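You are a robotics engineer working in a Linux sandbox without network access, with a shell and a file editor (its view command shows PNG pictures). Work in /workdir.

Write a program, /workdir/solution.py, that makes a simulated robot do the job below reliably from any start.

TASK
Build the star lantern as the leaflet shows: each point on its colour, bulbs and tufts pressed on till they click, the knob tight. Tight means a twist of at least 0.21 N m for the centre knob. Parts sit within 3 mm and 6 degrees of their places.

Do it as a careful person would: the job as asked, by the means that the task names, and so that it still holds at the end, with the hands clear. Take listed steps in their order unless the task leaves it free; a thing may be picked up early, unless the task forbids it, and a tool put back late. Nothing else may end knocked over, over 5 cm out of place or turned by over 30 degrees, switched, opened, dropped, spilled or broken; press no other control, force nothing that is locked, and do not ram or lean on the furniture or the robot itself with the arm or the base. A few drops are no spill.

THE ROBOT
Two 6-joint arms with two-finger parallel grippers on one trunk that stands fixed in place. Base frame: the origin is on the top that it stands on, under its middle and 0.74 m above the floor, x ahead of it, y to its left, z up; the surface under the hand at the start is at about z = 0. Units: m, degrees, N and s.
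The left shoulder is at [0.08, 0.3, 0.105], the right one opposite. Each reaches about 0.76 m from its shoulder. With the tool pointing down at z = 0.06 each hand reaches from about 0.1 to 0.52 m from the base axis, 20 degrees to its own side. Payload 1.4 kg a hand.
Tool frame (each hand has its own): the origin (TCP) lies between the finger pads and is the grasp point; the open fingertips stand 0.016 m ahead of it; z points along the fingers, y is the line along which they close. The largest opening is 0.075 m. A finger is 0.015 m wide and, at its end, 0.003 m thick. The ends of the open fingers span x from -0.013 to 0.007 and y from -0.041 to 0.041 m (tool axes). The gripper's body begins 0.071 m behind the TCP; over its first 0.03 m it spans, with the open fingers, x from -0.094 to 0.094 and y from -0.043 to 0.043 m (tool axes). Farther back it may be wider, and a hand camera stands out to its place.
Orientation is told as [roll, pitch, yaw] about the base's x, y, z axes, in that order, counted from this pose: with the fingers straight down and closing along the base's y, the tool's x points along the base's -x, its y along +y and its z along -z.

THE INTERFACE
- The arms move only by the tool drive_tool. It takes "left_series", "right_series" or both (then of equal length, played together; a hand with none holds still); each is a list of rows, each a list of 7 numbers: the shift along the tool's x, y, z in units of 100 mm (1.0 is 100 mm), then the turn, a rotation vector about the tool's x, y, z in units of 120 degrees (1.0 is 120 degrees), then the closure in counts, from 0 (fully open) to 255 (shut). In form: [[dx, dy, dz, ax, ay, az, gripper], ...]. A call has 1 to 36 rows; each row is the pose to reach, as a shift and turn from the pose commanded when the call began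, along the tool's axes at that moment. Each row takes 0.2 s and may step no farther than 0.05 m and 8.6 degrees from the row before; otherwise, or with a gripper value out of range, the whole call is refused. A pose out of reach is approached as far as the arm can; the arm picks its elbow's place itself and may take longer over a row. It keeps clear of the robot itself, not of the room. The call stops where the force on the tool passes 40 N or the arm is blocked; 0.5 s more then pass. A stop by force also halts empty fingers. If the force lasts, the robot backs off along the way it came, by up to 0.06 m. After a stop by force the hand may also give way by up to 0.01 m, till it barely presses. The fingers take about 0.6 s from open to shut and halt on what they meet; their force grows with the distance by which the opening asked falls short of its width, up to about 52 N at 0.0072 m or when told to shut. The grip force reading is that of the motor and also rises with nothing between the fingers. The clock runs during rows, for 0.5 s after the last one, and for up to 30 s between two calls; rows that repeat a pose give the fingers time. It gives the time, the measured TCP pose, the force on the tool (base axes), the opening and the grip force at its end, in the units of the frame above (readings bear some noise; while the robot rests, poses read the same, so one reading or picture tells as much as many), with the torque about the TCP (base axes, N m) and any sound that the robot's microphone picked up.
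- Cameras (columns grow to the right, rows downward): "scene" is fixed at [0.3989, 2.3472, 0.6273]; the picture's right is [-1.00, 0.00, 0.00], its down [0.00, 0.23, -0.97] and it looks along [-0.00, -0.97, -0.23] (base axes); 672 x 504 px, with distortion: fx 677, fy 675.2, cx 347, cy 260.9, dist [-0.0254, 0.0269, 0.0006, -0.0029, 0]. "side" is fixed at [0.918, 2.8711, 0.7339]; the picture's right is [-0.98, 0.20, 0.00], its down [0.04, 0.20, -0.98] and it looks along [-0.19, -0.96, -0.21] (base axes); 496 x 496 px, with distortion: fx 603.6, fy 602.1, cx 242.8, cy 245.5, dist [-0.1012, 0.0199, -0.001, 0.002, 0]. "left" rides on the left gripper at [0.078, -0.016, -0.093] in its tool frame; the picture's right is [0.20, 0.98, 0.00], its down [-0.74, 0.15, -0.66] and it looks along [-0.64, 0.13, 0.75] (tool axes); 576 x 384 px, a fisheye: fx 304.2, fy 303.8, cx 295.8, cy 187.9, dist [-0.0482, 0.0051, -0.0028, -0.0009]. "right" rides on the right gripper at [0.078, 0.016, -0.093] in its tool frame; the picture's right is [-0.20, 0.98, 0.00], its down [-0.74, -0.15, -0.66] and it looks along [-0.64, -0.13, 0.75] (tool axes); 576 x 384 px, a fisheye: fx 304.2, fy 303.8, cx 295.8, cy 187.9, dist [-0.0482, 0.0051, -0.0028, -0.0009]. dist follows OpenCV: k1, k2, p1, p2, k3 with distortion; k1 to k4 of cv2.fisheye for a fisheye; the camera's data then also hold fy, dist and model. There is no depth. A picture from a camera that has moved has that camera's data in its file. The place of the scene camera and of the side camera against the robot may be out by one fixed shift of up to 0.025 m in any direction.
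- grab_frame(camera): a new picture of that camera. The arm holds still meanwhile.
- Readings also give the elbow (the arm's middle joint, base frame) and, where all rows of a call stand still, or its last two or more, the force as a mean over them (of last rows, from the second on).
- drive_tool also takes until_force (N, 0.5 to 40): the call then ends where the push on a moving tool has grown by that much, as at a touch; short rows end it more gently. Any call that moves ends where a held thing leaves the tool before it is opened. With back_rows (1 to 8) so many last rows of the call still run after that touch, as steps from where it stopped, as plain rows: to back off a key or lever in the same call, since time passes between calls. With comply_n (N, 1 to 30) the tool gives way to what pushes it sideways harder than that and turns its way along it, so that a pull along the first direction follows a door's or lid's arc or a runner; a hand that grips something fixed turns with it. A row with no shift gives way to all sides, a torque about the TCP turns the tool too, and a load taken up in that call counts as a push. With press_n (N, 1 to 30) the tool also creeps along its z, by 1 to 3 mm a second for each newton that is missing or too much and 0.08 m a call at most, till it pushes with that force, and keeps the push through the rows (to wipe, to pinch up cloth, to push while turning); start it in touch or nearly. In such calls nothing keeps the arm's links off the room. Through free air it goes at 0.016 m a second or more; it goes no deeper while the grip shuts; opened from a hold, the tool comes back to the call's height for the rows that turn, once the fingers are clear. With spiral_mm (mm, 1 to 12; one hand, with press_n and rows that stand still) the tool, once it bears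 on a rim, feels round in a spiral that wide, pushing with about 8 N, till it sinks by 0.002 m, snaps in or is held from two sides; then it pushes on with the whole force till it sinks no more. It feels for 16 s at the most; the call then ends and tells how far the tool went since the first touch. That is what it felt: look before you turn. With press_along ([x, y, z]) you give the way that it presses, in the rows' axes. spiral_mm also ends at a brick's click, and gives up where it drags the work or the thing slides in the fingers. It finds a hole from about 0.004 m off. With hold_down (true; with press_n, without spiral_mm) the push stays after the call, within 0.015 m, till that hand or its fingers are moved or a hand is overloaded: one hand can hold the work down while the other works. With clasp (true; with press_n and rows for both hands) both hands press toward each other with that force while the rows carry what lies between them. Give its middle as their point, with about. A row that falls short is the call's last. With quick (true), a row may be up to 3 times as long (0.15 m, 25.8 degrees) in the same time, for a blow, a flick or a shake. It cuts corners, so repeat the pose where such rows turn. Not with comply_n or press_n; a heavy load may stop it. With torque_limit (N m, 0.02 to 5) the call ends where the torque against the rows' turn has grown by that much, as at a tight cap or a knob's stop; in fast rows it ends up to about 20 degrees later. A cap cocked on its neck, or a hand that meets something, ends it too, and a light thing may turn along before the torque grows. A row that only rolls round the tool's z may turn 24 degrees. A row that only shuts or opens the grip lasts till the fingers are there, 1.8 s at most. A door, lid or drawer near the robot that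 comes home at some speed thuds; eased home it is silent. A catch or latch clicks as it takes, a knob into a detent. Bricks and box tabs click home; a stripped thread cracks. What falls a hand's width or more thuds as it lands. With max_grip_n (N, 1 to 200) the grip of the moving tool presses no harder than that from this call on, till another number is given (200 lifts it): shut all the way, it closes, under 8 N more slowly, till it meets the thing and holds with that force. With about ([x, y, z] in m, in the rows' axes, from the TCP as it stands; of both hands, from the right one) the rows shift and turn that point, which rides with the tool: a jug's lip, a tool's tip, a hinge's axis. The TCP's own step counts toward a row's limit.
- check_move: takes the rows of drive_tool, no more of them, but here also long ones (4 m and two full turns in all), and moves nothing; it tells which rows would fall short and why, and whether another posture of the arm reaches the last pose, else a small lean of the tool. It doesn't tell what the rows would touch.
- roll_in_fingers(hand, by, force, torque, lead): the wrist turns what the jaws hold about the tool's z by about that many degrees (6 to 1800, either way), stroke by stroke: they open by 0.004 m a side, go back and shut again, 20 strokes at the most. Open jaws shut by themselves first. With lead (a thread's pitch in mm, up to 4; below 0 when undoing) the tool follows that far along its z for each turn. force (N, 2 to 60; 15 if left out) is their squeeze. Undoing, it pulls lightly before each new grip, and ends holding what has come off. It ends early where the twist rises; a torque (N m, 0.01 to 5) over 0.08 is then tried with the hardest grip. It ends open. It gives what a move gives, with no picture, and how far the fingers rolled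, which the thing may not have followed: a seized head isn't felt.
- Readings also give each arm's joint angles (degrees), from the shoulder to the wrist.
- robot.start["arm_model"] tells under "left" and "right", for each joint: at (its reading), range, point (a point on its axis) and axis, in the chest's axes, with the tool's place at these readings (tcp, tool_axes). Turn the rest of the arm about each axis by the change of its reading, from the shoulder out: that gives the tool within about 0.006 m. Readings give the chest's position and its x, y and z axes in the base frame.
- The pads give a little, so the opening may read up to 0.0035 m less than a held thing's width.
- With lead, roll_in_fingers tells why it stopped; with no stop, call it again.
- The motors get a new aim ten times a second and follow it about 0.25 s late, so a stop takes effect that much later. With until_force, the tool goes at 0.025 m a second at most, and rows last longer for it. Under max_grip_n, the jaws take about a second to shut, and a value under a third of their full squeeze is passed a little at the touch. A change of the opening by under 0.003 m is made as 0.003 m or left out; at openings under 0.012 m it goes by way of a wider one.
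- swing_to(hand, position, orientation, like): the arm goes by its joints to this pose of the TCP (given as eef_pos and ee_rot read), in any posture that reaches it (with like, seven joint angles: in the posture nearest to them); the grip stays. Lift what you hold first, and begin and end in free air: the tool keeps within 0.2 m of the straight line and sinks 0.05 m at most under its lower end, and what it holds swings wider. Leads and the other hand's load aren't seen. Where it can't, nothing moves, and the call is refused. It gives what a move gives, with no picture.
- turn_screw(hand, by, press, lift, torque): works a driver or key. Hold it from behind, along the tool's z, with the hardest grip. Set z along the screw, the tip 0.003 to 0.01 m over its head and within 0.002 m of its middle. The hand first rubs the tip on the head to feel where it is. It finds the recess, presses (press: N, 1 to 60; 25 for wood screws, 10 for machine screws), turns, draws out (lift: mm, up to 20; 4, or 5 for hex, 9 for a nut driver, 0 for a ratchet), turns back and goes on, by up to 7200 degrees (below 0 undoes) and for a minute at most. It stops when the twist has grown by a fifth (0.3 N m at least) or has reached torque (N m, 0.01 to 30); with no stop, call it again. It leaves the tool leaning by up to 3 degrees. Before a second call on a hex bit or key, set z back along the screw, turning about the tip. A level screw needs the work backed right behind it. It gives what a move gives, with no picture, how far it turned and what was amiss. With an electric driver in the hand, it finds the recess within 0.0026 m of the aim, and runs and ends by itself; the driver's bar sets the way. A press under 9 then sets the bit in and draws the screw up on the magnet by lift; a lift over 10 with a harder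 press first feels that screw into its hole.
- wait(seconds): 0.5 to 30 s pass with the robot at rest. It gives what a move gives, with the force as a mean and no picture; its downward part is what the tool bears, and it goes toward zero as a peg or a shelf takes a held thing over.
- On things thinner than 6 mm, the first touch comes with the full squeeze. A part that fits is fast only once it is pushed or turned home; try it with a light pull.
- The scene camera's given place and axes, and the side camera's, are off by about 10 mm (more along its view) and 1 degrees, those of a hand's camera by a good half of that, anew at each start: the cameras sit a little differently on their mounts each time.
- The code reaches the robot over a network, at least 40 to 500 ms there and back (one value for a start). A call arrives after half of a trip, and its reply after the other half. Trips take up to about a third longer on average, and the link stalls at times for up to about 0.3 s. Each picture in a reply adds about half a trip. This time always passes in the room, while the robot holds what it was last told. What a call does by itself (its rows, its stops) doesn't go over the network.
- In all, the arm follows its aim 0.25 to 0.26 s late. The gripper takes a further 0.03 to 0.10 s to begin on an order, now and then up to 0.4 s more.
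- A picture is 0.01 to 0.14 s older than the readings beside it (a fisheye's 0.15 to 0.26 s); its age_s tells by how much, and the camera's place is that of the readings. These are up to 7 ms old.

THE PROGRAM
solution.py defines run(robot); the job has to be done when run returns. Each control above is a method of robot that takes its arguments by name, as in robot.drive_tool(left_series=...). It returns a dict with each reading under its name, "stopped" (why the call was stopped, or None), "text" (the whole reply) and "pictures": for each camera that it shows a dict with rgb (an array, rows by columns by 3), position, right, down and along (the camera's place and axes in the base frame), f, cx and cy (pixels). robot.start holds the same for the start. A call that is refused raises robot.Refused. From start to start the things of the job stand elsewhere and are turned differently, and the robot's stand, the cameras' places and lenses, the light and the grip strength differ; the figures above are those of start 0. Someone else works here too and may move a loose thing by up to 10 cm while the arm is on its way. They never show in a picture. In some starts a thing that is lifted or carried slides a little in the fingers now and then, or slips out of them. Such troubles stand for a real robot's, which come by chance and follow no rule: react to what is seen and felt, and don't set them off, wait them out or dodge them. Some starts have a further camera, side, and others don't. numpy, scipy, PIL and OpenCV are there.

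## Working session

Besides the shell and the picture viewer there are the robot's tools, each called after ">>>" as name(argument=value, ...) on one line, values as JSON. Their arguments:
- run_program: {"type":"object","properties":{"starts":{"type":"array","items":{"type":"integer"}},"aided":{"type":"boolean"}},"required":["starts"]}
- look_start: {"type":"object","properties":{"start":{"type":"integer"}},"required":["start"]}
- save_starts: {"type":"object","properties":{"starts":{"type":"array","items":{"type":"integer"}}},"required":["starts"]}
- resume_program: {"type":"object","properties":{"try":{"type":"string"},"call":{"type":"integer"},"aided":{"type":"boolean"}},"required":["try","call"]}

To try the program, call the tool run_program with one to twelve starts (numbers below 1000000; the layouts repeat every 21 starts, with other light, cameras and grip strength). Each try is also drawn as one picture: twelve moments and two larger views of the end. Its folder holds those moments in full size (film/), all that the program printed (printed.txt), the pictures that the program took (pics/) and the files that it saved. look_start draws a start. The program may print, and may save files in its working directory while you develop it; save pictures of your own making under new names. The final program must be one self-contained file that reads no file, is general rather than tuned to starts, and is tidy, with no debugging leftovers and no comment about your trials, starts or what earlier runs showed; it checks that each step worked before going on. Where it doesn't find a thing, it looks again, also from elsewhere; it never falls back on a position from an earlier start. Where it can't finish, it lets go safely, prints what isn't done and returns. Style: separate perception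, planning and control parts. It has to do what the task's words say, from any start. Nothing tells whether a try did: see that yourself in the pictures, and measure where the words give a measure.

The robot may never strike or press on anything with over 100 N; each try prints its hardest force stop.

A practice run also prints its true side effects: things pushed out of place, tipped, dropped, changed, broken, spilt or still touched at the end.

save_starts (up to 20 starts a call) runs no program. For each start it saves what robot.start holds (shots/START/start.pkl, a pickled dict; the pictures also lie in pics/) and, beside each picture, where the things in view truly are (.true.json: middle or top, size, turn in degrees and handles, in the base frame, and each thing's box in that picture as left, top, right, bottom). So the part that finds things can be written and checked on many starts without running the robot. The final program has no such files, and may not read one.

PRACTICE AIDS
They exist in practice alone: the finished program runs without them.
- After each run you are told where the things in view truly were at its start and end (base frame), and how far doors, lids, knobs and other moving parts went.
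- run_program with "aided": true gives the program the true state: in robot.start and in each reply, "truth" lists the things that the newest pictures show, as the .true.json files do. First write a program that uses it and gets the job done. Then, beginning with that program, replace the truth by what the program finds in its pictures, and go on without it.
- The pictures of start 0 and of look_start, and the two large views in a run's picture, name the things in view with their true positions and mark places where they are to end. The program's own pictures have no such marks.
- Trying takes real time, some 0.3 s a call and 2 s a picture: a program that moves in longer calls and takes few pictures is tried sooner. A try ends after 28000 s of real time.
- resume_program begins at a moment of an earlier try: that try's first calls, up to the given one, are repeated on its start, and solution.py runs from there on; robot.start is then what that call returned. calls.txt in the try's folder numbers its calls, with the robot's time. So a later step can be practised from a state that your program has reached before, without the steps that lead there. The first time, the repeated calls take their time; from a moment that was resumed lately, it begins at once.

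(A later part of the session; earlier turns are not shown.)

```bash
cd /workdir && wc -l parts/*.py && cat parts/70_task.py
```

```text
   146 parts/10_geometry.py
   290 parts/20_shapes.py
   107 parts/30_vision.py
   430 parts/40_world.py
   263 parts/45_search.py
   164 parts/50_room.py
    58 parts/52_views.py
   221 parts/55_grips.py
    94 parts/57_reach.py
   226 parts/60_control.py
    96 parts/65_rig.py
   181 parts/67_survey.py
   290 parts/68_skills.py
   221 parts/70_task.py
  2787 total


# =============================================================================
# The job
# =============================================================================

STEPS = (["bulb"] * 5 + [f"{colour} point" for colour in ("yellow", "red", "white", "blue", "green")]
         + ["rosette", "knob", "tightening"] + ["tuft"] * 5)
TRIES, SLIDES, AWKWARD_SEAT, AWKWARD_CARRY = 24, 12, 2.5, 10.5


def kit():
    things = [Thing("frame", frame_shape()), Thing("leaflet", leaflet_shape()), Thing("block", block_shape())]
    things += [Thing("point", point_shape(colour), colour) for colour in ARM_COLOURS]
    things += [Thing("rosette", rosette_shape()), Thing("knob", knob_shape())]
    return things + [Thing(kind, shape) for kind, shape in (("tuft", tuft_shape()), ("bulb", bulb_shape())) for _ in range(5)]


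class Builder:
    """Takes the leaflet's steps in their order, and each again after a trouble."""

    def __init__(self, rig):
        self.rig, self.world, self.frame, self.hands = rig, rig.world, rig.frame, Hands(rig)
        self.steps, self.twists = list(STEPS), []
        self.part = self.seat = self.plan = None
        self.failed, self.last_seen, self.slides_left = [], {}, SLIDES

    @property
    def spare(self):
        """The gap that the fingers leave round a loose part; it shrinks each time that no way to the part is found."""
        return SPARE * (1 - min(self.failed.count(None), 3))

    def loose(self, name):
        return [thing for thing in self.world.things if thing.name == name and thing not in self.frame.mounted]

    def free_seats(self, name):
        used = [part.seat[:2, 3] for part in self.frame.mounted if part.name == name]
        return [seat for seat in SEATS[name] if all(np.linalg.norm(seat[:2, 3] - other) > 0.01 for other in used)]

    def choose(self, name):
        """The loose part of this name that lies on a seat, else the one that is the easiest to mount; and its seat."""
        parts, seats = [thing for thing in self.loose(name) if thing.pose is not None], self.free_seats(name)
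        for part, seat in itertools.product(parts, seats):
            if np.linalg.norm((self.frame.pose @ seat - part.pose)[:2, 3]) < 0.02:
                return part, seat

        def costs(thing, place):
            return np.array([grip_costs(room, thing.kind, place).min(1) for room in self.rig.rooms_for(thing).values()])

        sources = np.array([costs(part, part.pose) for part in parts])
        targets = np.array([costs(parts[0], self.frame.pose @ seat) for seat in seats])
        table = (sources[:, None] + targets).min((2, 3)).clip(None, 50)
        order = min(itertools.permutations(range(len(seats)), len(parts)), key=lambda o: (table[range(len(o)), o] ** 2).sum())
        first = table[range(len(order)), order].argmin()
        return parts[first], seats[order[first]]

    def locate(self, name):
        """Looks for the frame and for the loose parts of a name, if they are not known."""
        for kind in dict.fromkeys(("frame", name)):
            things = self.loose(kind)
            unknown = [thing for thing in things if thing.pose is None]
            if unknown and (kind in self.last_seen or unknown == things):
                look_for(self.rig, unknown, self.last_seen.pop(kind, None))

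    def take_arm(self, hand):
        """The arm that is to work, once the other one is out of its way."""
        self.rig.park(self.rig.other(self.rig.arms[hand]))
        return self.rig.arms[hand]

    def lose(self, thing):
        """Gives up the place of a thing, to look for it round there."""
        self.last_seen[thing.name] = (self.rig.arms[thing.holder].tool if thing.holder else thing.pose)[:3, 3]
        for other in list(filter(in_block, self.world.standing())) if in_block(thing) else [thing]:
            self.world.forget(other)

    def shift_frame(self, band):
        """Slides the frame toward a band of distances from an arm, if there is room; returns whether it did."""
        shift = plan_frame_shift(self.world, self.frame, band, 1 + len(self.failed)) if self.slides_left else None
        handle = [self.frame, *(part for part in self.frame.mounted if part.kind in ("rosette", "knob"))][-1]
        plan = None if shift is None else plan_slide(self.rig.rooms_for(handle), handle.kind, handle.pose, shift)
        if plan:
            log("== slide", plan[0], self.frame.pose[:2, 3], shift * 1000)
            self.slides_left -= 1
            self.hands.slide_frame(self.take_arm(plan[0]), handle, plan[1], shift)
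            self.lose(self.frame)
        return plan is not None

    def bring_point_nearer(self, point):
        """Draws a far point toward an arm if there is room; returns whether it did."""
        places = nearer_places(self.world, self.rig.rooms_for(point), point)
        plan = plan_draw(places, self.rig.rooms_for(point, opening=2 * MM), point)
        if plan:
            log("== draw", plan[0], point.pose[:2, 3], plan[3] * 1000)
            self.hands.draw(self.take_arm(plan[0]), point, *plan[1:])
        return plan is not None

    def tip_over(self, point):
        """Tips an upside-down point onto its side; if there is no other way, small loose parts have to yield."""
        small = [thing for thing in self.world.standing() if thing.shape.radius < SMALL and thing.seat is None and not in_block(thing)]
        plan = plan_tipping(self.rig.rooms_for(point, 2 * MM, self.spare, small * (None in self.failed)), point)
        if plan is None:
            raise Trouble(f"the {point.name} lies upside down where no hand can tip it over")
        log("== tip over", plan[0], point.pose[:2, 3], plan[2][1] * 1000)
        self.hands.tip_over(self.take_arm(plan[0]), point, *plan[1:])
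        self.lose(point)

    def rests_on_seat(self, part, seat):
        """Whether a part that needs no fastening has been seen at its place."""
        sideways, height, turned = self.hands.off_seat(None, part, seat)
        return part.kind in RESTING and sideways < 0.003 and abs(height) < 0.0035 and turned < 5 * DEG

    def fetch(self, name):
        """Picks up the next part of a name, unless it is at its place or something has first to be brought nearer."""
        (self.part, self.seat), self.plan = self.choose(name), None
        if self.rests_on_seat(self.part, self.seat):
            self.world.attach(self.part, self.frame, self.seat)
            return
        if upside_down(self.part):
            self.tip_over(self.part)
            return
        rooms, goal = self.rig.rooms_for(self.part), self.frame.pose @ self.seat
        awkward = min(grip_costs(room, self.part.kind, goal).min() for room in rooms.values()) > AWKWARD_SEAT
        if self.shift_frame(BEST_REACH if awkward or len(self.failed) > 2 else FAIR_REACH):
            return
        picking = self.rig.rooms_for(self.part, spare=self.spare)
        self.plan = plan_transfer(self.world, picking, rooms, self.part, goal, self.failed)
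        far = self.plan is None or self.plan.cost > AWKWARD_CARRY + 2 * len(self.failed)
        if far and self.part.kind == "point" and not tipped(self.part) and self.bring_point_nearer(self.part):
            return
        if self.plan is None:
            raise Trouble(f"the {name} is out of reach")
        arm = self.take_arm(self.plan.hand)
        log("==", name, arm.hand, "cost", round(self.plan.cost, 1), "pitch", round(self.plan.pitch / DEG), self.part.pose[:2, 3], "" if self.plan.staging is None else self.plan.staging[:2, 3])
        self.hands.pick(arm, self.part, self.plan.grip)

    def deliver(self):
        """Takes the held part to its seat; to the table instead if it is to be gripped anew."""
        part, staging = self.part, self.plan.staging
        arm = self.take_arm(part.holder)
        target = self.frame.pose @ self.seat if staging is None else staging
        place = easiest_turn(self.rig.rooms_for(part)[arm.hand], part, target, staging is None)
        if place is None or self.failed.count(self.plan) > 1 + (part.kind == "bulb"):
            self.put_away(arm, part)
            self.lose(part)
            self.failed.append(self.plan)
        elif staging is None:
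            self.hands.mount(arm, part, inverse(self.frame.pose) @ place)
        else:
            self.hands.set_down(arm, part, place)

    def put_away(self, arm, part):
        place = easiest_spot(self.world, self.rig.rooms_for(part)[arm.hand], part)
        if place is None:
            raise Trouble(f"there is no place to put the {part.name} down")
        self.hands.set_down(arm, part, place)

    def tighten(self):
        knob = self.world.one("knob")
        self.plan = plan_stroke(self.rig.rooms_for(knob), knob, self.failed)
        if self.plan is None:
            raise Trouble("no hand can turn the knob")
        log("== tighten", self.plan.hand, np.array([self.plan.pitch, self.plan.heading, self.plan.sweep]) / DEG)
        self.hands.tighten(self.take_arm(self.plan.hand), knob, self.plan, self.twists)

    def recover(self, trouble):
        """Gets the hands clear and gives up the places of things that have gone."""
        log("!! TROUBLE", trouble)
        gone = [trouble.doubted] if trouble.doubted else []
        if not isinstance(trouble, Missing):
            self.failed.append(self.plan)
        for arm in self.rig.arms.values():
            if not parked(arm):
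                gone += filter(None, [self.hands.back_off(arm)])
        for thing in dict.fromkeys(gone):
            self.lose(self.frame if thing in self.frame.mounted else thing)

    def take_step(self, name):
        left = len(self.loose(name))
        self.failed, self.plan = [], None
        for _ in range(TRIES):
            try:
                self.locate(name)
                if name == "tightening":
                    return self.tighten()
                if self.part and self.part.holder:
                    self.deliver()
                else:
                    self.fetch(name)
            except Trouble as trouble:
                self.recover(trouble)
            if len(self.loose(name)) < left:
                return None
        raise Trouble(f"the {name} fails again and again")

    def build(self):
        while self.steps:
            self.take_step(self.steps[0])
            self.steps.pop(0)
            log_step(self)

    def let_go(self):
        """Puts down what a hand still holds and takes both hands away from the work."""
        for arm in self.rig.arms.values():
            with suppress(Trouble, self.rig.robot.Refused):
                if self.rig.held(arm):
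                    self.put_away(arm, self.rig.held(arm))
            with suppress(Trouble, self.rig.robot.Refused):
                self.rig.park(arm)


def run(robot):
    builder = Builder(Rig(robot, World(kit())))
    try:
        look_round(builder.rig)
        builder.build()
    except (Trouble, robot.Refused) as trouble:
        print(f"Giving up: {trouble}. Not done: {', '.join(builder.steps)}.")
    else:
        print("The lantern is built.")
    finally:
        builder.let_go()
```

```bash
cd /workdir && cat parts/55_grips.py parts/57_reach.py
```

```text
# =============================================================================
# Planning: grips
# =============================================================================

# How each kind is held: height of the fingertips on it, its width there (mm), and the squeeze (N).
GRIPS = {"bulb": (13.0, 18.0, 30), "point": (50.0, 15.7, 50), "rosette": (8.0, 27.7, 40),
         "knob": (3.5, 29.8, 50), "tuft": (6.0, 27.0, 30), "frame": (62.0, 7.5, 25)}
FINGERTIPS = np.array([FINGER["tip"], FINGER["tip_back"]]) * [MM, 0, MM]
PAD, HEEL = np.array([0, 0, 9 * MM]), np.array([[-92 * MM, 0, -53 * MM]])
PITCHES = np.arange(-150, 151, 5) * DEG


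def grip_pose(kind, heading, pitch):
    """The tool's pose in the axes of a part that it holds."""
    rot = tool_turn(heading, pitch)
    place = -rot @ PAD
    place[..., 2] = GRIPS[kind][0] * MM - (rot @ FINGERTIPS.T)[..., 2, :].min(-1)
    return pose(place, rot)


def above_table(tool):
    """A tool pose, raised if its fingertips would touch the table."""
    return shifted(tool, UP * max(3 * MM - apply(tool, FINGERTIPS)[:, 2].min(), 0))


def squeezed(held):
    """A part's pose in the tool's axes once the pads have drawn its axis between them."""
    axis = held[:3, 2]
    held = pose(PAD, Rotation.from_rotvec(np.cross(axis, unit(axis * [1, 0, 1]))).as_matrix()) @ pose(-PAD) @ held
    return shifted(held, [0, -held[1, 3], 0])


def tipped(thing):
    return lean_of(thing.pose) > 30 * DEG


def upside_down(thing):
    return thing.kind == "point" and lean_of(thing.pose) > 120 * DEG


def approach_opening(thing):
    """How far the fingers open for a thing; less for a fallen one, which may lie close to others."""
    return (GRIPS[thing.kind][1] + (11 if tipped(thing) and not thing.holder else 18)) * MM


def rise_of(kind):
    """How far the hand comes straight down on a part."""
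    return 0.06 if kind == "point" else 0.04


def pitch_of(tools):
    return np.arctan2(-tools[..., 2, 0], -tools[..., 2, 2])


def tool_costs(room, tools, rise):
    """How awkward it is for one arm to come down by rise on each tool pose; inf where it fails."""
    low, low_margin = room.arm.solve(shifted(tools, UP * 0.008))
    high, high_margin = room.arm.solve(shifted(tools, UP * rise))
    margin = np.minimum(low_margin, high_margin)
    costs = np.full(margin.shape, np.inf)
    ok = margin > 2.5 * DEG
    if ok.any():
        gap = np.minimum(room.gap(low[ok]), room.gap(high[ok]) - 0.004)
        body = np.minimum(room.body_gap(low[ok]), room.body_gap(high[ok]))
        cost = ((pitch_of(tools[ok]) - 10 * DEG) / (35 * DEG)) ** 2
        cost += (low[ok][:, 4] / (45 * DEG)) ** 2 + (low[ok][:, 5] / (130 * DEG)) ** 2
        cost += 3 * np.exp(-margin[ok] / (4 * DEG)) + 12 * np.exp(-gap / 0.004) + 8 * np.exp(-body / 0.014)
        costs[ok] = np.where((gap > room.spare) & (body > 0), cost, np.inf)
    return costs


def hold_costs(room, tools, rise):
    """The same for a hand that grips: its fingers have to close level, and it must not lean onto the table."""
    ok = (np.abs(tools[..., 2, 1]) < 0.18) & (np.abs(pitch_of(tools) - 12 * DEG) < 56 * DEG)
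    ok[ok] = apply(tools[ok], HEEL)[:, 0, 2] > 2 * MM
    costs = np.full(ok.shape, np.inf)
    costs[ok] = tool_costs(room, tools[ok], rise)
    return costs


def fouling(kind):
    """Extra costs, by pitch, of grips in which the fingers lean into the broad top round a part's handle."""
    return (kind in RESTING) * ((PITCHES - PITCHES.clip(-45 * DEG, 90 * DEG)) / (2.5 * DEG)) ** 2


def grip_costs(room, kind, places, rise=None):
    """The cost of each grip (pitch by heading) on a part at each place."""
    tools = places[..., None, None, :, :] @ grip_pose(kind, HEADINGS, PITCHES[:, None])
    return hold_costs(room, tools, rise or rise_of(kind)) + fouling(kind)[:, None]


def too_slanted(kind, pitch):
    """Whether a kind has to be pressed on, and the wrist cannot do so at that pitch."""
    return (kind in PRESSED) & (np.abs(pitch - 12 * DEG) > 36 * DEG)


def with_first_turn(kind, costs):
    """Costs by heading at a seat; the knob also needs the headings of its first turn."""
    return np.max([np.roll(costs, k, -1) for k in range(4 if kind == "knob" else 1)], axis=0)


def staging_spots(world, thing, rest):
    """Places between the things at which one of them can be set down in a rest, and the turns in which it fits at each."""
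    cells = table_grid(0.045, zip(world.homes.min(0)[:2], world.homes.max(0)[:2]))
    cells = cells[over_cloud(cells, world.homes, 0.02)]
    places = pose(cells[:, None]) @ TURNS @ rest
    points = apply(pose(cells[:, None]) @ TURNS, cover_of(apply(rest, thing.shape.corners))).reshape(-1, 3)
    blocked = taken(world.standing(but=thing), points, 0.02) | (np.hypot(*points.T[:2]) < 0.08)
    blocked |= np.all(np.abs(np.abs(points[:, :2]) - [0.06, 0.3]) < [0.07, 0.125], axis=1)
    fits = ~blocked.reshape(len(cells), len(HEADINGS), -1).any(2)
    return places[fits.any(1)], fits[fits.any(1)]


def lying_rests(thing):
    """The rests of a thing on its side, first the one that is most like its present pose."""
    return sorted((rest for rest in thing.shape.rests if abs(rest[2, 2]) < 0.5), key=lambda rest: -rest[2, :3] @ thing.pose[2, :3])


@dataclass(eq=False)
class Transfer:
    """One carry of a part: the hand, its grip in the part's axes, and the staging place unless it goes to its seat."""

    hand: str
    pitch: float
    grip: np.ndarray
    staging: np.ndarray | None
    cost: float


@dataclass
class Stroke:
    """How a hand turns the knob: from a heading, clockwise by sweep."""

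    hand: str
    pitch: float
    heading: float
    sweep: float


def shunned(hand, failed):
    """Extra costs, by pitch, of grips like those of the plans that have failed."""
    return sum((1.5 * (np.abs(PITCHES - plan.pitch) < 8 * DEG) for plan in failed if plan and plan.hand == hand), 0 * PITCHES)


EXTRA_CARRY = 2.5


def stagings(world, rooms, thing, yaw):
    """Poses in which a thing can be set down to be gripped anew, and the costs of its grips there by hand."""
    places, costs = [], []
    for turns, fits in zip(*staging_spots(world, thing, flat_pose(0, 0, yaw))):
        first = np.array([grip_costs(room, thing.kind, turns[0]) for room in rooms.values()])
        places += list(turns[fits])
        costs += [np.roll(first, -k, -1) for k in np.flatnonzero(fits)]
    for rest in lying_rests(thing)[:int(tipped(thing))]:
        spots = list(zip(*staging_spots(world, thing, rest)))
        for turns, fits in spots[::len(spots) // 25 + 1]:
            places += list(turns[fits])
            costs += list(np.stack([grip_costs(room, thing.kind, turns[fits]) for room in rooms.values()], 1))
    return np.array(places), np.array(costs, np.float32)


def plan_transfer(world, picking, rooms, thing, goal, failed=()):
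    """The first carry of the easiest way to bring a thing to goal, over staging spots if need be; or None.

    The arms' rooms in picking hold for the first grip, those in rooms from then on.
    """
    def costs_at(place, rooms=rooms):
        return np.array([grip_costs(room, thing.kind, place) for room in rooms.values()])

    def any_way(costs):
        return np.broadcast_to(costs.min(-1, keepdims=True), costs.shape) if thing.shape.round else costs

    source = costs_at(thing.pose, picking) + np.array([shunned(hand, failed) for hand in rooms])[..., None]
    onward = at_goal = any_way(with_first_turn(thing.kind, costs_at(goal))) + 2 * EXTRA_CARRY * too_slanted(thing.kind, PITCHES)[:, None]
    if (source + onward).min() > EXTRA_CARRY + 1:
        places, staged = stagings(world, rooms, thing, yaw_of(goal))
        for _ in range(3 if len(places) else 0):
            extra = EXTRA_CARRY * (1 + 3 * (thing.kind == "bulb") * (places[:, 2, 2] > 0.5))
            via = any_way(staged) + (extra + (any_way(staged) + onward).min((1, 2, 3)))[:, None, None, None]
            onward = np.minimum(at_goal, via.min(0))
    total = source + onward
    if not np.isfinite(total.min()):
        return None
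    best = hand, pitch, heading = np.unravel_index(total.argmin(), total.shape)
    staging = places[via[:, hand, pitch, heading].argmin()] if onward[best] < at_goal[best] else None
    return Transfer(list(rooms)[hand], PITCHES[pitch], grip_pose(thing.kind, HEADINGS[heading], PITCHES[pitch]), staging, total.min())


def easiest_turn(room, thing, place, at_seat):
    """The pose at a place that is the easiest for the hand that holds a thing; None if it cannot get there."""
    places = place @ (TURNS if thing.shape.round else TURNS[:1])
    costs = hold_costs(room, places @ inverse(thing.pose), rise_of(thing.kind))
    costs = with_first_turn(thing.kind, costs) if at_seat else costs
    return places[costs.argmin()] if np.isfinite(costs.min()) else None


def easiest_spot(world, room, thing):
    """The free pose on the table that is the easiest for the hand that holds a thing, upright if it can be; or None."""
    for rest in [pose()] + lying_rests(thing):
        places, fits = staging_spots(world, thing, rest)
        places = (places[fits][:, None] @ TURNS[::12 if thing.shape.round else 24]).reshape(-1, 4, 4)
        costs = hold_costs(room, places @ inverse(thing.pose), rise_of(thing.kind))
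        if np.isfinite(costs).any():
            return places[costs.argmin()]
    return None


def plan_stroke(rooms, knob, failed=()):
    """The best stroke for turning the knob; or None."""
    offers = []
    for hand, room in rooms.items():
        costs = grip_costs(room, knob.kind, pose(knob.pose[:3, 3]), rise=0.015)
        for pitch, row, extra in zip(PITCHES, costs, shunned(hand, failed)):
            for first, heading in enumerate(HEADINGS):
                run = list(itertools.takewhile(lambda cost: cost < 6.5, np.roll(row[::-1], first + 1)[:14]))
                if len(run) > 2:
                    offers.append((len(run) - 1.5 * (np.mean(run) + extra), Stroke(hand, pitch, heading, (len(run) - 1) * HEADINGS[1])))
    return max(offers, key=lambda offer: offer[0], default=(0, None))[1]


# =============================================================================
# Planning: moving things that cannot be gripped or reached as they lie
# =============================================================================

FAIR_REACH, BEST_REACH, HANDY_POINT, FRAME_ROOM, LONGEST_SLIDE = (0.25, 0.42), (0.3, 0.38), 0.65, 0.18, 0.115
SHUT_TIPS = np.array([(x, y, z) for x, z in FINGERTIPS[:, ::2] for y in (-2.5 * MM, 2.5 * MM)])


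def reach_to(places):
    """The distance of places from the nearer arm."""
    return np.min([np.linalg.norm((places - chain.base)[..., :2], axis=-1) for chain in CHAINS.values()], axis=0)


def plan_frame_shift(world, frame, band, need):
    """The first leg of a free way that brings the frame's distance from an arm toward a band; or None.

    The greater the need, the longer the way that a gain is worth.
    """
    def misfit(places):
        return np.abs(reach_to(places) - np.clip(reach_to(places), *band))

    centre, shifts = frame.pose[:3, 3] * [1, 1, 0], table_grid(0.0125, [(-0.25, 0.255)] * 2)
    cells = centre + shifts[np.argsort(np.linalg.norm(shifts, axis=1))]
    others = [t for t in world.things if t.pose is not None and t is not frame and t not in frame.mounted]
    rims = np.vstack([apply(t.pose, footprint(body, 10 * MM)) for t in others for body in t.shape.bodies]) * [1, 1, 0]
    needed = np.minimum(np.linalg.norm(rims - centre, axis=1) - 0.003, FRAME_ROOM)
    free = np.all(cdist(cells, rims) > needed, axis=1) & (np.linalg.norm(cells, axis=1) > min(np.linalg.norm(centre) - MM, 0.3))
    cells = cells[free & over_cloud(cells, np.vstack([world.homes, centre]), 0.02)]
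    steps = cdist(cells, cells)
    lengths, before = dijkstra(steps * (steps < 0.03), indices=0, return_predecessors=True)
    gains = misfit(centre) - misfit(cells)
    end = np.where(gains > 0.025, gains - 0.25 / need * lengths, 0).clip(0).argmax()
    while end and not (steps[0, end] < LONGEST_SLIDE and np.all(from_segment(rims, centre, cells[end]) > needed - 2 * MM)):
        end = before[end]
    return cells[end] - centre if end else None


def plan_slide(rooms, kind, place, shift):
    """The hand and the grip with which a handle of a kind is slid from a place by shift; or None."""
    costs = np.array([np.max([grip_costs(room, kind, shifted(place, shift * share), 0.03) for share in (0, 0.5, 1)], axis=0)
                      for room in rooms.values()])
    hand, pitch, heading = np.unravel_index(costs.argmin(), costs.shape)
    return (list(rooms)[hand], grip_pose(kind, HEADINGS[heading], PITCHES[pitch])) if np.isfinite(costs.min()) else None


def nearer_places(world, rooms, point):
    """Free shifts over the table after which a far point can be gripped, and what that costs; best first."""
    shifts = table_grid(0.015, [(-0.135, 0.14)] * 2)
    lengths, reach = np.linalg.norm(shifts, axis=1), reach_to(point.pose[:3, 3] + shifts)
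    ways = apply(point.pose, footprint(point.shape.corners, 8 * MM)) + shifts[:, None, None] * np.linspace(0.25, 1, 7)[:, None, None]
    free = ~taken(world.standing(but=point), ways.reshape(-1, 3), 0.01).reshape(len(shifts), -1).any(1)
    shifts = shifts[free & (lengths < 0.14) & (reach < reach_to(point.pose[:3, 3]) - 0.015) & (reach > HANDY_POINT - 0.02)]
    costs = np.array([min(grip_costs(room, point.kind, shifted(point.pose, shift)).min() for room in rooms.values())
                      + 10 * np.linalg.norm(shift) for shift in shifts])
    return [(shifts[i], costs[i]) for i in np.argsort(costs) if np.isfinite(costs[i])]


def plan_draw(places, rooms, point):
    """The hand, the spot of its fingertips and its pose on a point's top, and the shift to one of the places; or None."""
    lead, swing, pitch, roll = np.reshape(np.meshgrid(np.arange(14, 25, 5) * MM, np.arange(-15, 16, 5) * DEG,
                                                      np.arange(50, 73, 4) * DEG, np.arange(-105, 106, 15) * DEG), (4, -1))
    offers = []
    for hand, room in rooms.items():
        away = unit((point.pose[:3, 3] - room.arm.chain.base) * [1, 1, 0])
        rots = tool_turn(bearing(away) + swing, pitch, roll)
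        tips = SHUT_TIPS[(rots @ SHUT_TIPS.T)[:, 2].argmin(1)]
        tools = pose(point.pose[:3, 3] + UP * POINT_TOP * MM - lead[:, None] * away - np.einsum("nij,nj->ni", rots, tips), rots)
        at_start = tool_costs(room, tools, 0.03) + 150 * lead
        able = np.argsort(at_start)[:150]
        for shift, cost in places[:12]:
            costs = at_start[able] + tool_costs(room, shifted(tools[able], shift / 2), 0.03) + tool_costs(room, shifted(tools[able], shift), 0.03)
            best = able[costs.argmin()]
            offers.append((cost + costs.min() / 3, hand, tips[best], inverse(point.pose) @ tools[best], shift))
    best = min(offers, key=lambda offer: offer[0], default=(np.inf,))
    return best[1:] if np.isfinite(best[0]) else None


def plan_tipping(rooms, point):
    """How an upside-down point is tipped onto its side by the shut fingers, from within its lowest wall; or None.

    Gives the hand, its pose in the point's axes, and the shifts from there that press the wall down and leave it.
    """
    wall = min((point.pose @ wall for wall in WALLS), key=lambda wall: wall[2, 0])
    outward = unit(wall[:3, 0] * [1, 1, 0])
    shifts = [0.026 * outward - 0.023 * UP, 0.06 * outward - 0.02 * UP]
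    swing, pitch, roll = np.reshape(np.meshgrid(np.arange(-30, 31, 15) * DEG, np.arange(10, 56, 5) * DEG, HEADINGS), (3, -1))
    rots = tool_turn(bearing(-outward) + swing, pitch, roll)
    tools = pose(apply(wall, np.array([[-0.011, 0, 0.011]])) - rots @ SHUT_TIPS.mean(0), rots)
    costs = np.array([np.max([tool_costs(room, shifted(tools, shift), 0.03) for shift in (0 * UP, *shifts)], axis=0) for room in rooms.values()])
    costs += ((pitch - 40 * DEG) / (15 * DEG)) ** 2 + (swing / (25 * DEG)) ** 2
    hand, best = np.unravel_index(costs.argmin(), costs.shape)
    return (list(rooms)[hand], inverse(point.pose) @ tools[best], shifts) if np.isfinite(costs.min()) else None
```

```bash
cd /workdir && cat parts/68_skills.py; awk '/@1007/{f=1} f' runs/053_start253/log.txt | head -90 | cut -c1-170
```

```text
# =============================================================================
# Handling the parts
# =============================================================================

HELD_SPREAD = np.array([1.0 * MM, 0.3 * MM, 0.6 * MM, 0.4 * DEG, 1.0 * DEG, 1.5 * DEG])
SET_SPREAD = np.array([2 * MM, 2 * MM, 0.5 * MM, 0.3 * DEG, 0.3 * DEG, 2 * DEG])
# The rim that each kind has to pass on the way down: its height above the seat, and the aim's tolerance.
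RIMS = {kind: np.array(sizes) * MM for kind, sizes in
        {"bulb": (10, 0.6), "tuft": (10.2, 0.6), "point": (7, 1.0), "rosette": (24.2, 0.6), "knob": (7, 0.6)}.items()}
REST_SPREAD = np.array([2.5 * MM, 2.5 * MM, 2 * MM, 1.5 * DEG, 1.5 * DEG, 3 * DEG])
BESIDE, OVER_POINTS = 0.01, 0.056
# Where to try for a hole in turn, ahead of the hand and to its left (mm).
TRIALS = ((0, 0), (0, 0), (-1.6, 0), (1.6, 0), (0, 1.6), (0, -1.6), (-3.2, 0), (3.2, 0))
CLICK_FORCES = (10, 16, 22, 27, 32, 36, 39, 39)
DRAWING_FORCE = 3
THREAD_PITCH, TIGHT, SNUG = 1.25 * MM, 0.36, 0.08


class Hands:
    """Picks parts up, sets them down and mounts them."""

    def __init__(self, rig):
        self.rig, self.world, self.frame = rig, rig.world, rig.frame

    @staticmethod
    def grips(arm, thing):
        return -0.005 < arm.opening - GRIPS[thing.kind][1] * MM < 0.003

    def close_on(self, arm, thing):
        arm.fingers(0, max_grip_n=GRIPS[thing.kind][2])
        log("opening", arm.opening, arm.reply[arm.hand + "_grip_force"])
        if not self.grips(arm, thing):
            arm.fingers(approach_opening(thing))
            raise Trouble(f"the fingers did not close on the {thing.name}", thing)

    def line_up(self, arm, point, goal, tolerance, things, with_yaw=False):
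        """Looks and trims until a picture shows that a point of the tool will come down as in the pose goal()."""
        for slack in (1, 1, 1.5, 2, 3):
            self.rig.watch(arm, *things)
            log("miss", arm.miss(point(), goal(), with_yaw) * 1000)
            if arm.miss(point(), goal(), with_yaw) < slack * tolerance:
                return
            arm.settle(point(), goal(), 0.7 * tolerance, with_yaw)
        raise Trouble("the hand does not line up")

    def grasp(self, arm, thing, grip):
        """Closes the fingers on a thing; returns its pose in the tool's axes."""
        def over(height):
            return shifted(above_table(thing.pose @ grip), (UP + thing.pose[:3, 2] * [0.5, 0.5, 0]) * height)

        clear = min(apply(thing.pose, thing.shape.corners)[:, 2].max() - apply(over(0), FINGERTIPS)[:, 2].min(), 0.035) + 0.008
        arm.closure = closure_for(approach_opening(thing))
        self.rig.approach(arm, lambda: over(clear), thing)
        arm.line(over(clear))
        self.rig.watch(arm, thing)
        arm.line(over(0.005))
        self.line_up(arm, lambda: PAD, lambda: over(0), 0.0012, [thing])
        arm.lower(PAD, over(0.0005), 0.0025)
        self.rig.watch(arm, thing)
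        held = inverse(arm.tool) @ thing.pose
        log("grip off", difference(arm.tool, over(0)) * ([1000] * 3 + [1 / DEG] * 3))
        self.close_on(arm, thing)
        return squeezed(held)

    def pick(self, arm, thing, grip):
        held = self.grasp(arm, thing, grip)
        self.world.put(thing, held, HELD_SPREAD * [1, 1, 1, 1, 1, 1 + 3 * (thing.kind == "point")], arm.hand)
        arm.rise(0.06)
        self.rig.look(arm, thing)
        log("held", difference(thing.pose, inverse(grip)) * ([1000] * 3 + [1 / DEG] * 3))
        if not self.grips(arm, thing):
            raise Trouble(f"the {thing.name} has slipped out")

    def release(self, arm, thing):
        """Lets go and lifts the hand; returns whether a picture shows the thing where it was left."""
        arm.fingers((GRIPS[thing.kind][1] + 14) * MM)
        arm.rise(0.045)
        return self.rig.sees(arm, thing)

    def set_down(self, arm, thing, place):
        def over(height):
            return shifted(place @ inverse(thing.pose), UP * height)

        self.rig.hover(arm, over(0.03))
        self.rig.look(arm, thing)
        arm.line(over(0.006))
        arm.dip(arm.aim(thing.pose[:3, 3], over(-0.004))[1])
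        arm.push(thing.pose[:3, 3], over(0), 2)
        arm.rest()
        off = difference(arm.tool @ thing.pose, place)
        log("set down", off * ([1000] * 3 + [1 / DEG] * 3))
        if off[2] > 0.007:
            raise Trouble(f"something lies under the {thing.name}")
        self.world.put(thing, nudged(place, off * [1, 1, 0, 0, 0, 1]), SET_SPREAD)
        self.release(arm, thing)

    def slide_frame(self, arm, handle, grip, shift):
        """Slides the frame over the table by a handle in its middle."""
        centre = self.grasp(arm, handle, grip)[:3, 3]
        arm.line(shifted(arm.tool, shift))
        arm.rest()
        self.world.put(self.frame, flat_pose(*apply(arm.tool, centre[None])[0, :2], yaw_of(self.frame.pose)), 2 * SET_SPREAD)
        arm.fingers(approach_opening(handle))
        arm.rise(0.045)

    def draw(self, arm, point, tip, touch, shift):
        """Draws a point over the table with the shut fingers' tip pressed lightly on its top."""
        def over(height):
            return shifted(point.pose @ touch, UP * height)

        arm.closure = closure_for(0)
        self.rig.approach(arm, lambda: over(0.022), point)
        arm.line(over(0.008))
        self.line_up(arm, lambda: tip, lambda: over(0), 0.002, [point])
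        arm.dip(arm.aim(tip, over(0))[1])
        arm.push(tip, over(0), DRAWING_FORCE)
        start = arm.tool
        log("touch", (apply(start, tip[None])[0] - point.pose[:3, 3]) * 1000)
        path = np.array([shifted(start, shift * share) for share in np.linspace(0, 1, 20)[1:]])
        arm.follow(arm.calibration.solve(path)[0], load=arm.pressing(tip, DRAWING_FORCE))
        moved = np.diff(apply(np.array([start, arm.tool]), tip[None]), axis=0)[0, 0] * [1, 1, 0]
        log("drawn", shift * 1000, moved * 1000, apply(arm.tool, tip[None])[0, 2] * 1000)
        self.world.put(point, shifted(point.pose, moved), NEW_SPREAD)
        arm.rise(0.04)
        self.rig.verify(arm, point)

    def tip_over(self, arm, point, touch, shifts):
        """Tips an upside-down point onto its side: the shut fingers enter its hollow and press its lowest wall down."""
        def over(height):
            return shifted(point.pose @ touch, -point.pose[:3, 2] * height)

        arm.closure = closure_for(0)
        self.rig.approach(arm, lambda: over(0.04), point)
        arm.line(over(0.025))
        self.line_up(arm, lambda: PAD, lambda: over(0.022), 0.002, [point])
        for shift in (0, *shifts):
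            arm.line(shifted(over(0), shift))
            log("tip", difference(arm.tool, shifted(over(0), shift))[:3] * 1000, arm.reply[arm.hand + "_wrist_force"])
        arm.rise(0.06)

    def off_seat(self, arm, thing, seat):
        """How far a part lies from a seat on the frame: sideways, upward and in its turn."""
        off = inverse(self.frame.pose @ seat) @ (arm.tool @ thing.pose if thing.holder else thing.pose)
        log_seat(arm, thing, self.frame.pose @ seat)
        return np.hypot(*off[:2, 3]), off[2, 3], lean_of(off) if thing.shape.round else np.linalg.norm(difference(off, pose())[3:])

    def sink(self, arm, point, seat):
        """Lowers a point between its neighbours, outward of its seat where there is more room."""
        def over(height):
            return self.frame.pose @ seat @ pose([BESIDE, 0, height]) @ inverse(point.pose)

        self.rig.approach(arm, lambda: over(OVER_POINTS), self.frame, point)
        arm.line(over(OVER_POINTS))
        self.line_up(arm, lambda: point.pose[:3, 3], lambda: over(OVER_POINTS - 0.005), 0.003, [self.frame, point], True)
        arm.line(over(0.014))
        self.rig.look(arm, point)
        if self.off_seat(arm, point, seat)[1] > 0.024:
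            raise Trouble(f"the {point.name} catches on the way down")

    def enter(self, arm, thing, seat, aside):
        """Lets a held part down on its seat, aiming aside of it; returns whether it goes in."""
        def over(height):
            return shifted(self.frame.pose @ seat @ inverse(thing.pose), aside + UP * height)

        rim, tolerance = RIMS[thing.kind]
        arm.line(over(rim + 0.005))
        if self.off_seat(arm, thing, seat)[1] > rim + 0.015:
            raise Trouble(f"something is in the way of the {thing.name}")
        self.line_up(arm, lambda: thing.pose[:3, 3], lambda: over(rim - MM), tolerance, [self.frame, thing], not thing.shape.round)
        tip = thing.pose[:3, 3]
        arm.lower(tip, over(rim - 0.003), 0.004)
        log_seat(arm, thing, self.frame.pose @ seat, "dipped")
        arm.follow(np.linspace(arm.angles, arm.aim(tip, over(0)), 4)[1:])
        arm.push(tip, over(0), 4)
        sideways, height, _ = self.off_seat(arm, thing, seat)
        if height < -0.004 or sideways > 0.008:
            raise Trouble(f"the {thing.name} has come down beside its seat")
        if thing.kind == "knob":
            self.twist(arm, (arm.tool @ thing.pose)[:3, 3], 45 * DEG, 6)
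            return self.stays_down(arm)
        if abs(height - rim) < 0.0045 and thing.shape.round:
            self.world.touch(arm.state(), thing, self.frame, height - rim)
        return height < max(rim / 2, rim - 0.006)

    @staticmethod
    def stays_down(arm):
        """Whether what the hand grips holds against a light pull."""
        arm.rest()
        start = arm.tool
        arm.line(shifted(start, UP * 0.008))
        risen = arm.tool[2, 3] - start[2, 3]
        log("risen", risen * 1000)
        arm.line(start)
        return risen < 0.005

    @staticmethod
    def click(arm, thing, goal, clicks):
        """Presses a part ever harder till the microphone has counted more than so many clicks; returns whether it has."""
        tip, slanted = thing.pose[:3, 3], too_slanted(thing.kind, pitch_of(arm.tool))
        for force in CLICK_FORCES[:1 if slanted else None]:
            if arm.clicks > clicks:
                break
            arm.push(tip, goal, force, max_grip_n=max(GRIPS[thing.kind][2], 1.35 * force))
            log("pressed", force, arm.clicks - clicks, arm.reply[arm.hand + "_wrist_force"])
        arm.push(tip, goal, 3)
        if arm.clicks == clicks and not slanted:
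            raise Trouble(f"the {thing.name} does not click")
        return arm.clicks > clicks

    def mount(self, arm, thing, seat):
        """Sets a held part on a seat of the frame, makes it fast if its kind needs that and the grip allows, and lets go."""
        if thing.kind == "point":
            self.sink(arm, thing, seat)
        else:
            above = shifted(seat, UP * (RIMS[thing.kind][0] + 0.005))
            self.rig.approach(arm, lambda: self.frame.pose @ above @ inverse(thing.pose), self.frame, thing)
        axes, clicks = turn(2, bearing(arm.tool[:3, 1]) - np.pi / 2)[:, :2], arm.clicks
        if not any(self.enter(arm, thing, seat, axes @ trial * MM) for trial in TRIALS):
            raise Trouble(f"the {thing.name} does not go on its seat")
        fast = thing.kind == "knob" or thing.kind in PRESSED and self.click(arm, thing, self.frame.pose @ seat @ inverse(thing.pose), clicks)
        arm.rest()
        self.world.loosen(self.frame, NUDGE)
        if fast:
            self.world.attach(thing, self.frame, shifted(seat, UP * 0.006 * (thing.kind == "knob")))
        else:
            self.world.put_on(thing, self.frame, seat, REST_SPREAD)
        if not (self.release(arm, thing) or fast):
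            self.rig.verify(arm, thing)

    @staticmethod
    def twist(arm, centre, angle, press):
        """Turns the hand clockwise about the upright axis through centre, pressing down there."""
        start = arm.tool
        turns = -np.linspace(0, angle, int(angle / (5 * DEG)) + 2)[1:]
        path = arm.calibration.solve(pose(centre, turn(2, turns)) @ pose(-centre) @ start)[0]
        arm.follow(path, 3, arm.pressing(apply(inverse(start), centre[None])[0], press))

    def turn_knob(self, arm, knob, sweep, twists):
        """Turns the gripped knob by sweep or till it is tight, noting its twists; returns the angle and whether it is."""
        turned = 0.0
        while True:
            resistance = twists[-1] - np.median(twists) if len(twists) > 4 else 0.0
            if turned > sweep - 4 * DEG or (turned and resistance > TIGHT):
                return turned, resistance > TIGHT
            step, press = (8 * DEG, 14) if resistance > SNUG else (25 * DEG, 8)
            step = min(step, sweep - turned)
            self.twist(arm, knob.pose[:3, 3], step, press)
            twists.append(arm.twist_about(knob.pose[:3, 3]))
            turned += step

    def tighten(self, arm, knob, stroke, twists):
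        """Screws the knob down stroke by stroke; twists holds what the wrist has felt of it so far."""
        def at(angle, height):
            return pose(knob.pose[:3, 3] + UP * height) @ grip_pose("knob", angle, stroke.pitch)

        heading, sweep, turned = stroke.heading, stroke.sweep, stroke.sweep / 2
        arm.closure = closure_for(approach_opening(knob))
        self.rig.approach(arm, lambda: at(heading - turned, 0.012), self.frame, knob)
        arm.line(at(heading - turned, 0.006))
        for _ in range(int(2700 * DEG / sweep)):
            arm.follow(arm.calibration.solve(np.array([at(angle, 0.006) for angle in heading - np.linspace(turned, 0, 30)[1:]]))[0])
            self.world.loosen(self.frame, NUDGE)
            self.line_up(arm, lambda: PAD, lambda: at(heading, 0), 0.001, [self.frame, knob])
            arm.dip(arm.aim(PAD, at(heading, 0.002))[1])
            self.close_on(arm, knob)
            count = len(twists)  # dev
            turned, tight = self.turn_knob(arm, knob, sweep, twists)
            log("knob", round(turned / DEG), (inverse(self.frame.pose) @ knob.pose)[:3, 3] * 1000, yaw_of(self.frame.pose) / DEG, np.array(twists[count:]))
            lowered = shifted(knob.seat, -UP * THREAD_PITCH * turned / (2 * np.pi))
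            self.world.attach(knob, self.frame, max(lowered, SEATS["knob"][0], key=lambda seat: seat[2, 3]))
            arm.rest()
            if tight:
                self.world.loosen(knob, np.r_[0, 0, 2 * MM, 0, 0, 0])
                if self.release(arm, knob) and self.off_seat(arm, knob, SEATS["knob"][0])[1] > 0.003:
                    raise Trouble("the knob binds before it is down")
                return
            arm.fingers(approach_opening(knob))
        raise Trouble("the knob does not get tight")

    def back_off(self, arm):
        """Lifts the hand clear after a trouble; returns the part that has slipped out of it, if any."""
        thing = self.rig.held(arm)
        with suppress(Trouble):
            arm.rest()
            if thing is None and arm.closure == CLOSURES[0]:
                arm.fingers(arm.opening + 0.016)
            arm.rise(np.clip(0.13 - arm.tool[2, 3], 0.005, 0.07))
        return thing if thing and not self.grips(arm, thing) else None
  == tuft left cost 4.40 pitch 40 [0.23 0.01]  @1007
   fit #1009 frame good1 m0.68 t0.68 n131 [ 1.    0.03 -0.4   0.02  0.04  0.05]
   fit #1009 yellow point good1 m0.95 t0.97 n113 [ 0.28  0.14  1.18 -0.2   0.09 -0.34]
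   fit #1009 white point good1 m0.94 t0.91 n71 [ 0.48 -0.47  0.23 -0.01  0.07 -0.14]
   fit #1009 blue point good1 m0.82 t0.86 n120 [ 0.58 -0.52 -0.82 -0.22  0.19 -0.27]
   fit #1009 green point good1 m0.88 t0.88 n192 [ 1.63  0.18  0.3  -0.17 -0.46  0.33]
   fit #1009 tuft good1 m0.84 t0.94 n31 [ 1.09 -0.04  0.24  0.02  0.18  0.77]
   fit #1011 frame good1 m0.80 t0.80 n149 [-0.42 -0.56 -0.06  0.06 -0.03  0.02]
   fit #1011 yellow point good1 m0.87 t0.46 n110 [-0.39  0.54 -0.1   0.04  0.14 -0.13]
   fit #1011 blue point good1 m0.79 t0.26 n107 [ 0.14 -0.76  0.    0.02  0.12 -0.41]
   fit #1011 green point good1 m0.88 t0.29 n168 [ 0.98 -0.24  1.09  0.59 -0.5   0.06]
   fit #1011 tuft good1 m0.72 t0.92 n57 [-0.42 -0.22 -1.56 -0.95  0.01  1.37]
   fit #1013 frame good1 m0.69 t0.85 n122 [-0.    0.04 -0.01  0.01  0.01  0.  ]
   fit #1013 yellow point good1 m0.83 t0.44 n126 [-0.28  0.15 -2.35 -0.19 -0.28  0.26]
   fit #1013 blue point good1 m0.91 t0.23 n99 [ 0.33 -0.17 -0.22  0.1   0.08 -0.01]
   fit #1013 green point good1 m0.88 t0.30 n162 [ 1.67  0.68  2.6   0.35 -0.46 -0.57]
   fit #1013 tuft good1 m0.84 t0.89 n49 [-0.11  0.55 -0.23  1.24  0.83  0.91]
  miss 2.25 
    trim [ 0.   -0.73  0.  ] [-0.03 -0.11  0.07 -0.08 -0.79  0.02] [-0.05  0.05  0.    0.   -0.14  0.13  0.   -0.75  0.15] 
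   fit #1015 frame good1 m0.71 t0.85 n121 [-0.27 -0.02  0.24 -0.   -0.01 -0.01]
   fit #1015 yellow point good1 m0.88 t0.46 n123 [-1.12  0.37  0.43  0.17  0.39  0.17]
   fit #1015 blue point good1 m0.89 t0.41 n97 [-0.28 -0.57  0.29  0.13  0.08 -0.15]
   fit #1015 green point good1 m0.88 t0.29 n152 [ 1.19  0.3   2.63  0.32 -0.14 -0.28]
   fit #1015 tuft good1 m0.82 t0.89 n49 [-0.41  0.43 -0.47  0.89  0.68  2.22]
  miss 0.37 
   fit #1018 frame good1 m0.71 t0.80 n102 [ 0.07 -0.2  -0.12  0.02  0.01 -0.02]
   fit #1018 green point good1 m0.98 t0.63 n93 [ 1.18  0.81  1.05  0.12 -0.46 -0.18]
   fit #1018 tuft good1 m0.81 t0.89 n48 [-0.11  0.07 -0.11  0.17  0.31 -0.06]
  grip off [ 0.95  0.04  1.93  0.98 -0.64 -0.14] 
  opening 0.0260 27.50 
   fit #1021 frame good1 m0.80 t0.60 n117 [-0.06  0.22  0.16 -0.02 -0.01  0.02]
   fit #1021 white point good1 m0.99 t0.91 n73 [ 0.07 -0.3   0.29  0.14  0.09 -0.05]
   fit #1021 blue point good1 m0.86 t0.73 n126 [-0.21 -0.13 -0.92 -0.15  0.2  -0.05]
   fit #1021 green point good1 m0.90 t0.79 n173 [ 0.09 -0.21  0.52  0.08 -0.41  0.09]
   fit #1021 tuft good1 m0.62 t0.81 n40 [-0.53 -0.44  3.72 -0.9  -1.71  0.64]
  held [ 0.93 -0.18  1.35 -0.08 -0.63  0.22] 
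   fit #1023 frame good1 m0.63 t0.70 n82 [ 0.16 -0.19 -0.08  0.    0.04 -0.01]
   fit #1023 yellow point good1 m0.93 t0.97 n182 [ 0.16  0.45 -0.85 -0.56 -0.13  0.02]
   fit #1023 red point good1 m0.95 t0.76 n100 [ 0.15 -0.22 -0.99 -0.28 -0.27  0.24]
   fit #1023 blue point good1 m0.76 t0.89 n83 [ 0.26 -0.44 -0.07 -0.46 -0.07 -0.09]
   fit #1023 green point good1 m0.91 t0.44 n117 [ 0.52 -0.04 -0.18 -0.23  0.36  0.36]
   fit #1023 tuft good1 m0.72 t0.81 n39 [ 0.23 -0.14  0.2  -0.92  0.07 -0.99]
  set down [-2.03  1.29  1.07  1.3  -0.28 -0.25] 
   fit #1030 frame good1 m0.65 t0.70 n78 [ 0.13 -0.34 -0.09  0.03  0.03 -0.02]
   fit #1030 yellow point good1 m0.92 t0.94 n149 [ 0.07  0.16 -0.24 -0.61  0.15 -0.06]
   fit #1030 blue point good1 m0.89 t0.85 n72 [ 0.46 -0.32  0.17 -0.25 -0.05 -0.07]
   fit #1030 green point good1 m0.92 t0.55 n121 [ 0.5  -0.13  0.31 -0.2   0.1   0.12]
   fit #1030 tuft good1 m0.80 t0.90 n50 [-0.06 -0.41  0.83 -0.05  0.15  0.6 ]
   fit #1032 frame good1 m0.66 t0.80 n99 [ 0.45 -1.2   0.12  0.11  0.07  0.08]
   fit #1032 red point good1 m0.90 t0.94 n71 [-0.4  -0.19 -0.46 -0.2  -0.07  0.04]
   fit #1036 yellow point good1 m0.93 t0.89 n183 [ 0.29  0.22 -1.02 -0.39 -0.37 -0.36]
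   fit #1036 green point good1 m0.92 t0.82 n182 [ 0.42  0.59 -2.14 -0.89 -0.15  0.72]
   fit #1036 frame good1 m0.70 t0.81 n186 [-0.05 -0.2  -0.11  0.01 -0.01 -0.01]
   fit #1036 red point good1 m0.93 t0.89 n116 [ 0.64  0.26 -0.66 -0.07 -0.02  0.08]
   fit #1036 blue point good1 m0.90 t0.89 n89 [ 0.6   0.36 -1.19 -0.46 -0.27 -0.23]
   fit #1036 white point good1 m0.97 t0.83 n124 [-0.05  0.1  -0.6   0.14  0.05 -0.08]
   fit #1038 yellow point good1 m0.98 t0.70 n115 [-0.51  0.22 -0.86 -0.17  0.13  0.34]
   fit #1038 red point good1 m0.94 t0.97 n169 [-0.77  0.96 -3.66  0.27  0.92 -0.29]
   fit #1038 frame good1 m0.64 t0.68 n132 [ 0.08 -0.33 -0.25  0.02  0.04 -0.06]
  !! knocked away [] @1038
   find tuft 4 views [array([267., -83.,  -0.,   0.])] True [0.12 0.11 0.11] 4s
   fit #1040 yellow point good1 m0.91 t0.71 n202 [ 1.39 -0.35 -0.51  0.3  -0.57  0.01]
   fit #1040 frame good1 m0.70 t0.77 n109 [ 0.15  0.42  0.37 -0.04  0.03 -0.01]
   fit #1040 blue point good1 m0.92 t0.77 n88 [ 0.12  0.34  0.06 -0.18 -0.12  0.07]
   fit #1042 yellow point good1 m0.94 t0.96 n126 [-0.7  -0.44 -0.31 -0.34 -0.37 -0.15]
   fit #1044 yellow point good1 m0.88 t0.58 n193 [-0.9  -0.73 -1.13  0.02  0.07 -0.03]
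   fit #1044 green point good1 m0.84 t0.76 n96 [-0.99 -0.17 -0.35 -0.61  0.45  0.55]
   fit #1044 frame good1 m0.83 t0.80 n150 [ 0.16  0.15  0.13  0.   -0.01  0.02]
   fit #1044 blue point good1 m0.94 t0.83 n109 [ 0.49 -0.26  0.07  0.02  0.    0.03]
   fit #1046 red point good1 m0.83 t0.97 n199 [-0.55  1.2  -4.12 -0.87  0.24 -0.7 ]
   fit #1046 yellow point good1 m0.82 t0.86 n181 [-0.15  0.06 -1.51  0.02 -0.04  0.23]
   fit #1046 frame good0 m0.60 t0.65 n159 [-0.11  0.2   0.14 -0.01  0.   -0.02]
   fit #1046 white point good1 m0.95 t0.58 n100 [-0.3   0.16 -0.47 -0.11 -0.36 -0.1 ]
   fit #1046 green point good1 m0.83 t0.77 n102 [ 0.37  0.04 -1.37 -0.45  0.04 -0.06]
   fit #1046 blue point good1 m0.94 t0.46 n126 [-0.71  1.17 -1.78 -0.06 -0.13  0.16]
   find tuft 4 views [array([267., -83.,   0.,   0.])] True [0.1  0.09 0.09] 8s
  seat tuft [-316.65  -41.79  -11.66    0.06    0.08   -0.  ]
  == tuft left cost 5.90 pitch 40 [ 0.27 -0.08]  @1047
   fit #1049 frame good0 m0.62 t0.70 n84 [ 0.13 -0.13 -0.09  0.01  0.01 -0.  ]
   fit #1049 yellow point good1 m0.94 t0.97 n190 [ 0.26  0.48 -0.84 -0.45  0.   -0.16]
   fit #1049 red point good1 m0.89 t0.75 n85 [ 0.39 -0.46 -0.22 -0.23 -0.15 -0.1 ]
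   fit #1049 blue point good1 m0.89 t0.92 n84 [ 0.18 -0.51 -0.12 -0.45 -0.05 -0.13]
   fit #1049 green point good1 m0.97 t0.44 n116 [ 0.5  -0.04 -0.11 -0.06  0.31  0.19]
   fit #1049 tuft good1 m0.94 t0.95 n31 [ 0.12  0.67 -0.95 -0.12  0.12  0.34]
   fit #1051 yellow point good1 m0.86 t0.91 n136 [ 0.37  0.   -0.51 -0.22  0.26 -0.01]
   fit #1051 green point good1 m0.86 t0.26 n122 [ 0.99 -0.09  1.01 -0.06  0.18  0.02]
   fit #1051 tuft good1 m0.80 t0.93 n56 [-0.01 -0.66 -0.84 -1.53  0.02  1.29]
   fit #1053 yellow point good1 m0.89 t0.90 n90 [-0.6   0.63 -0.73 -0.01  0.75  0.35]
   fit #1053 green point good0 m0.92 t0.18 n115 [ 0.41 -0.57  0.57  0.   -0.01 -0.34]
   fit #1053 tuft good1 m0.77 t0.89 n48 [0.16 0.28 0.3  1.41 0.79 0.64]
```

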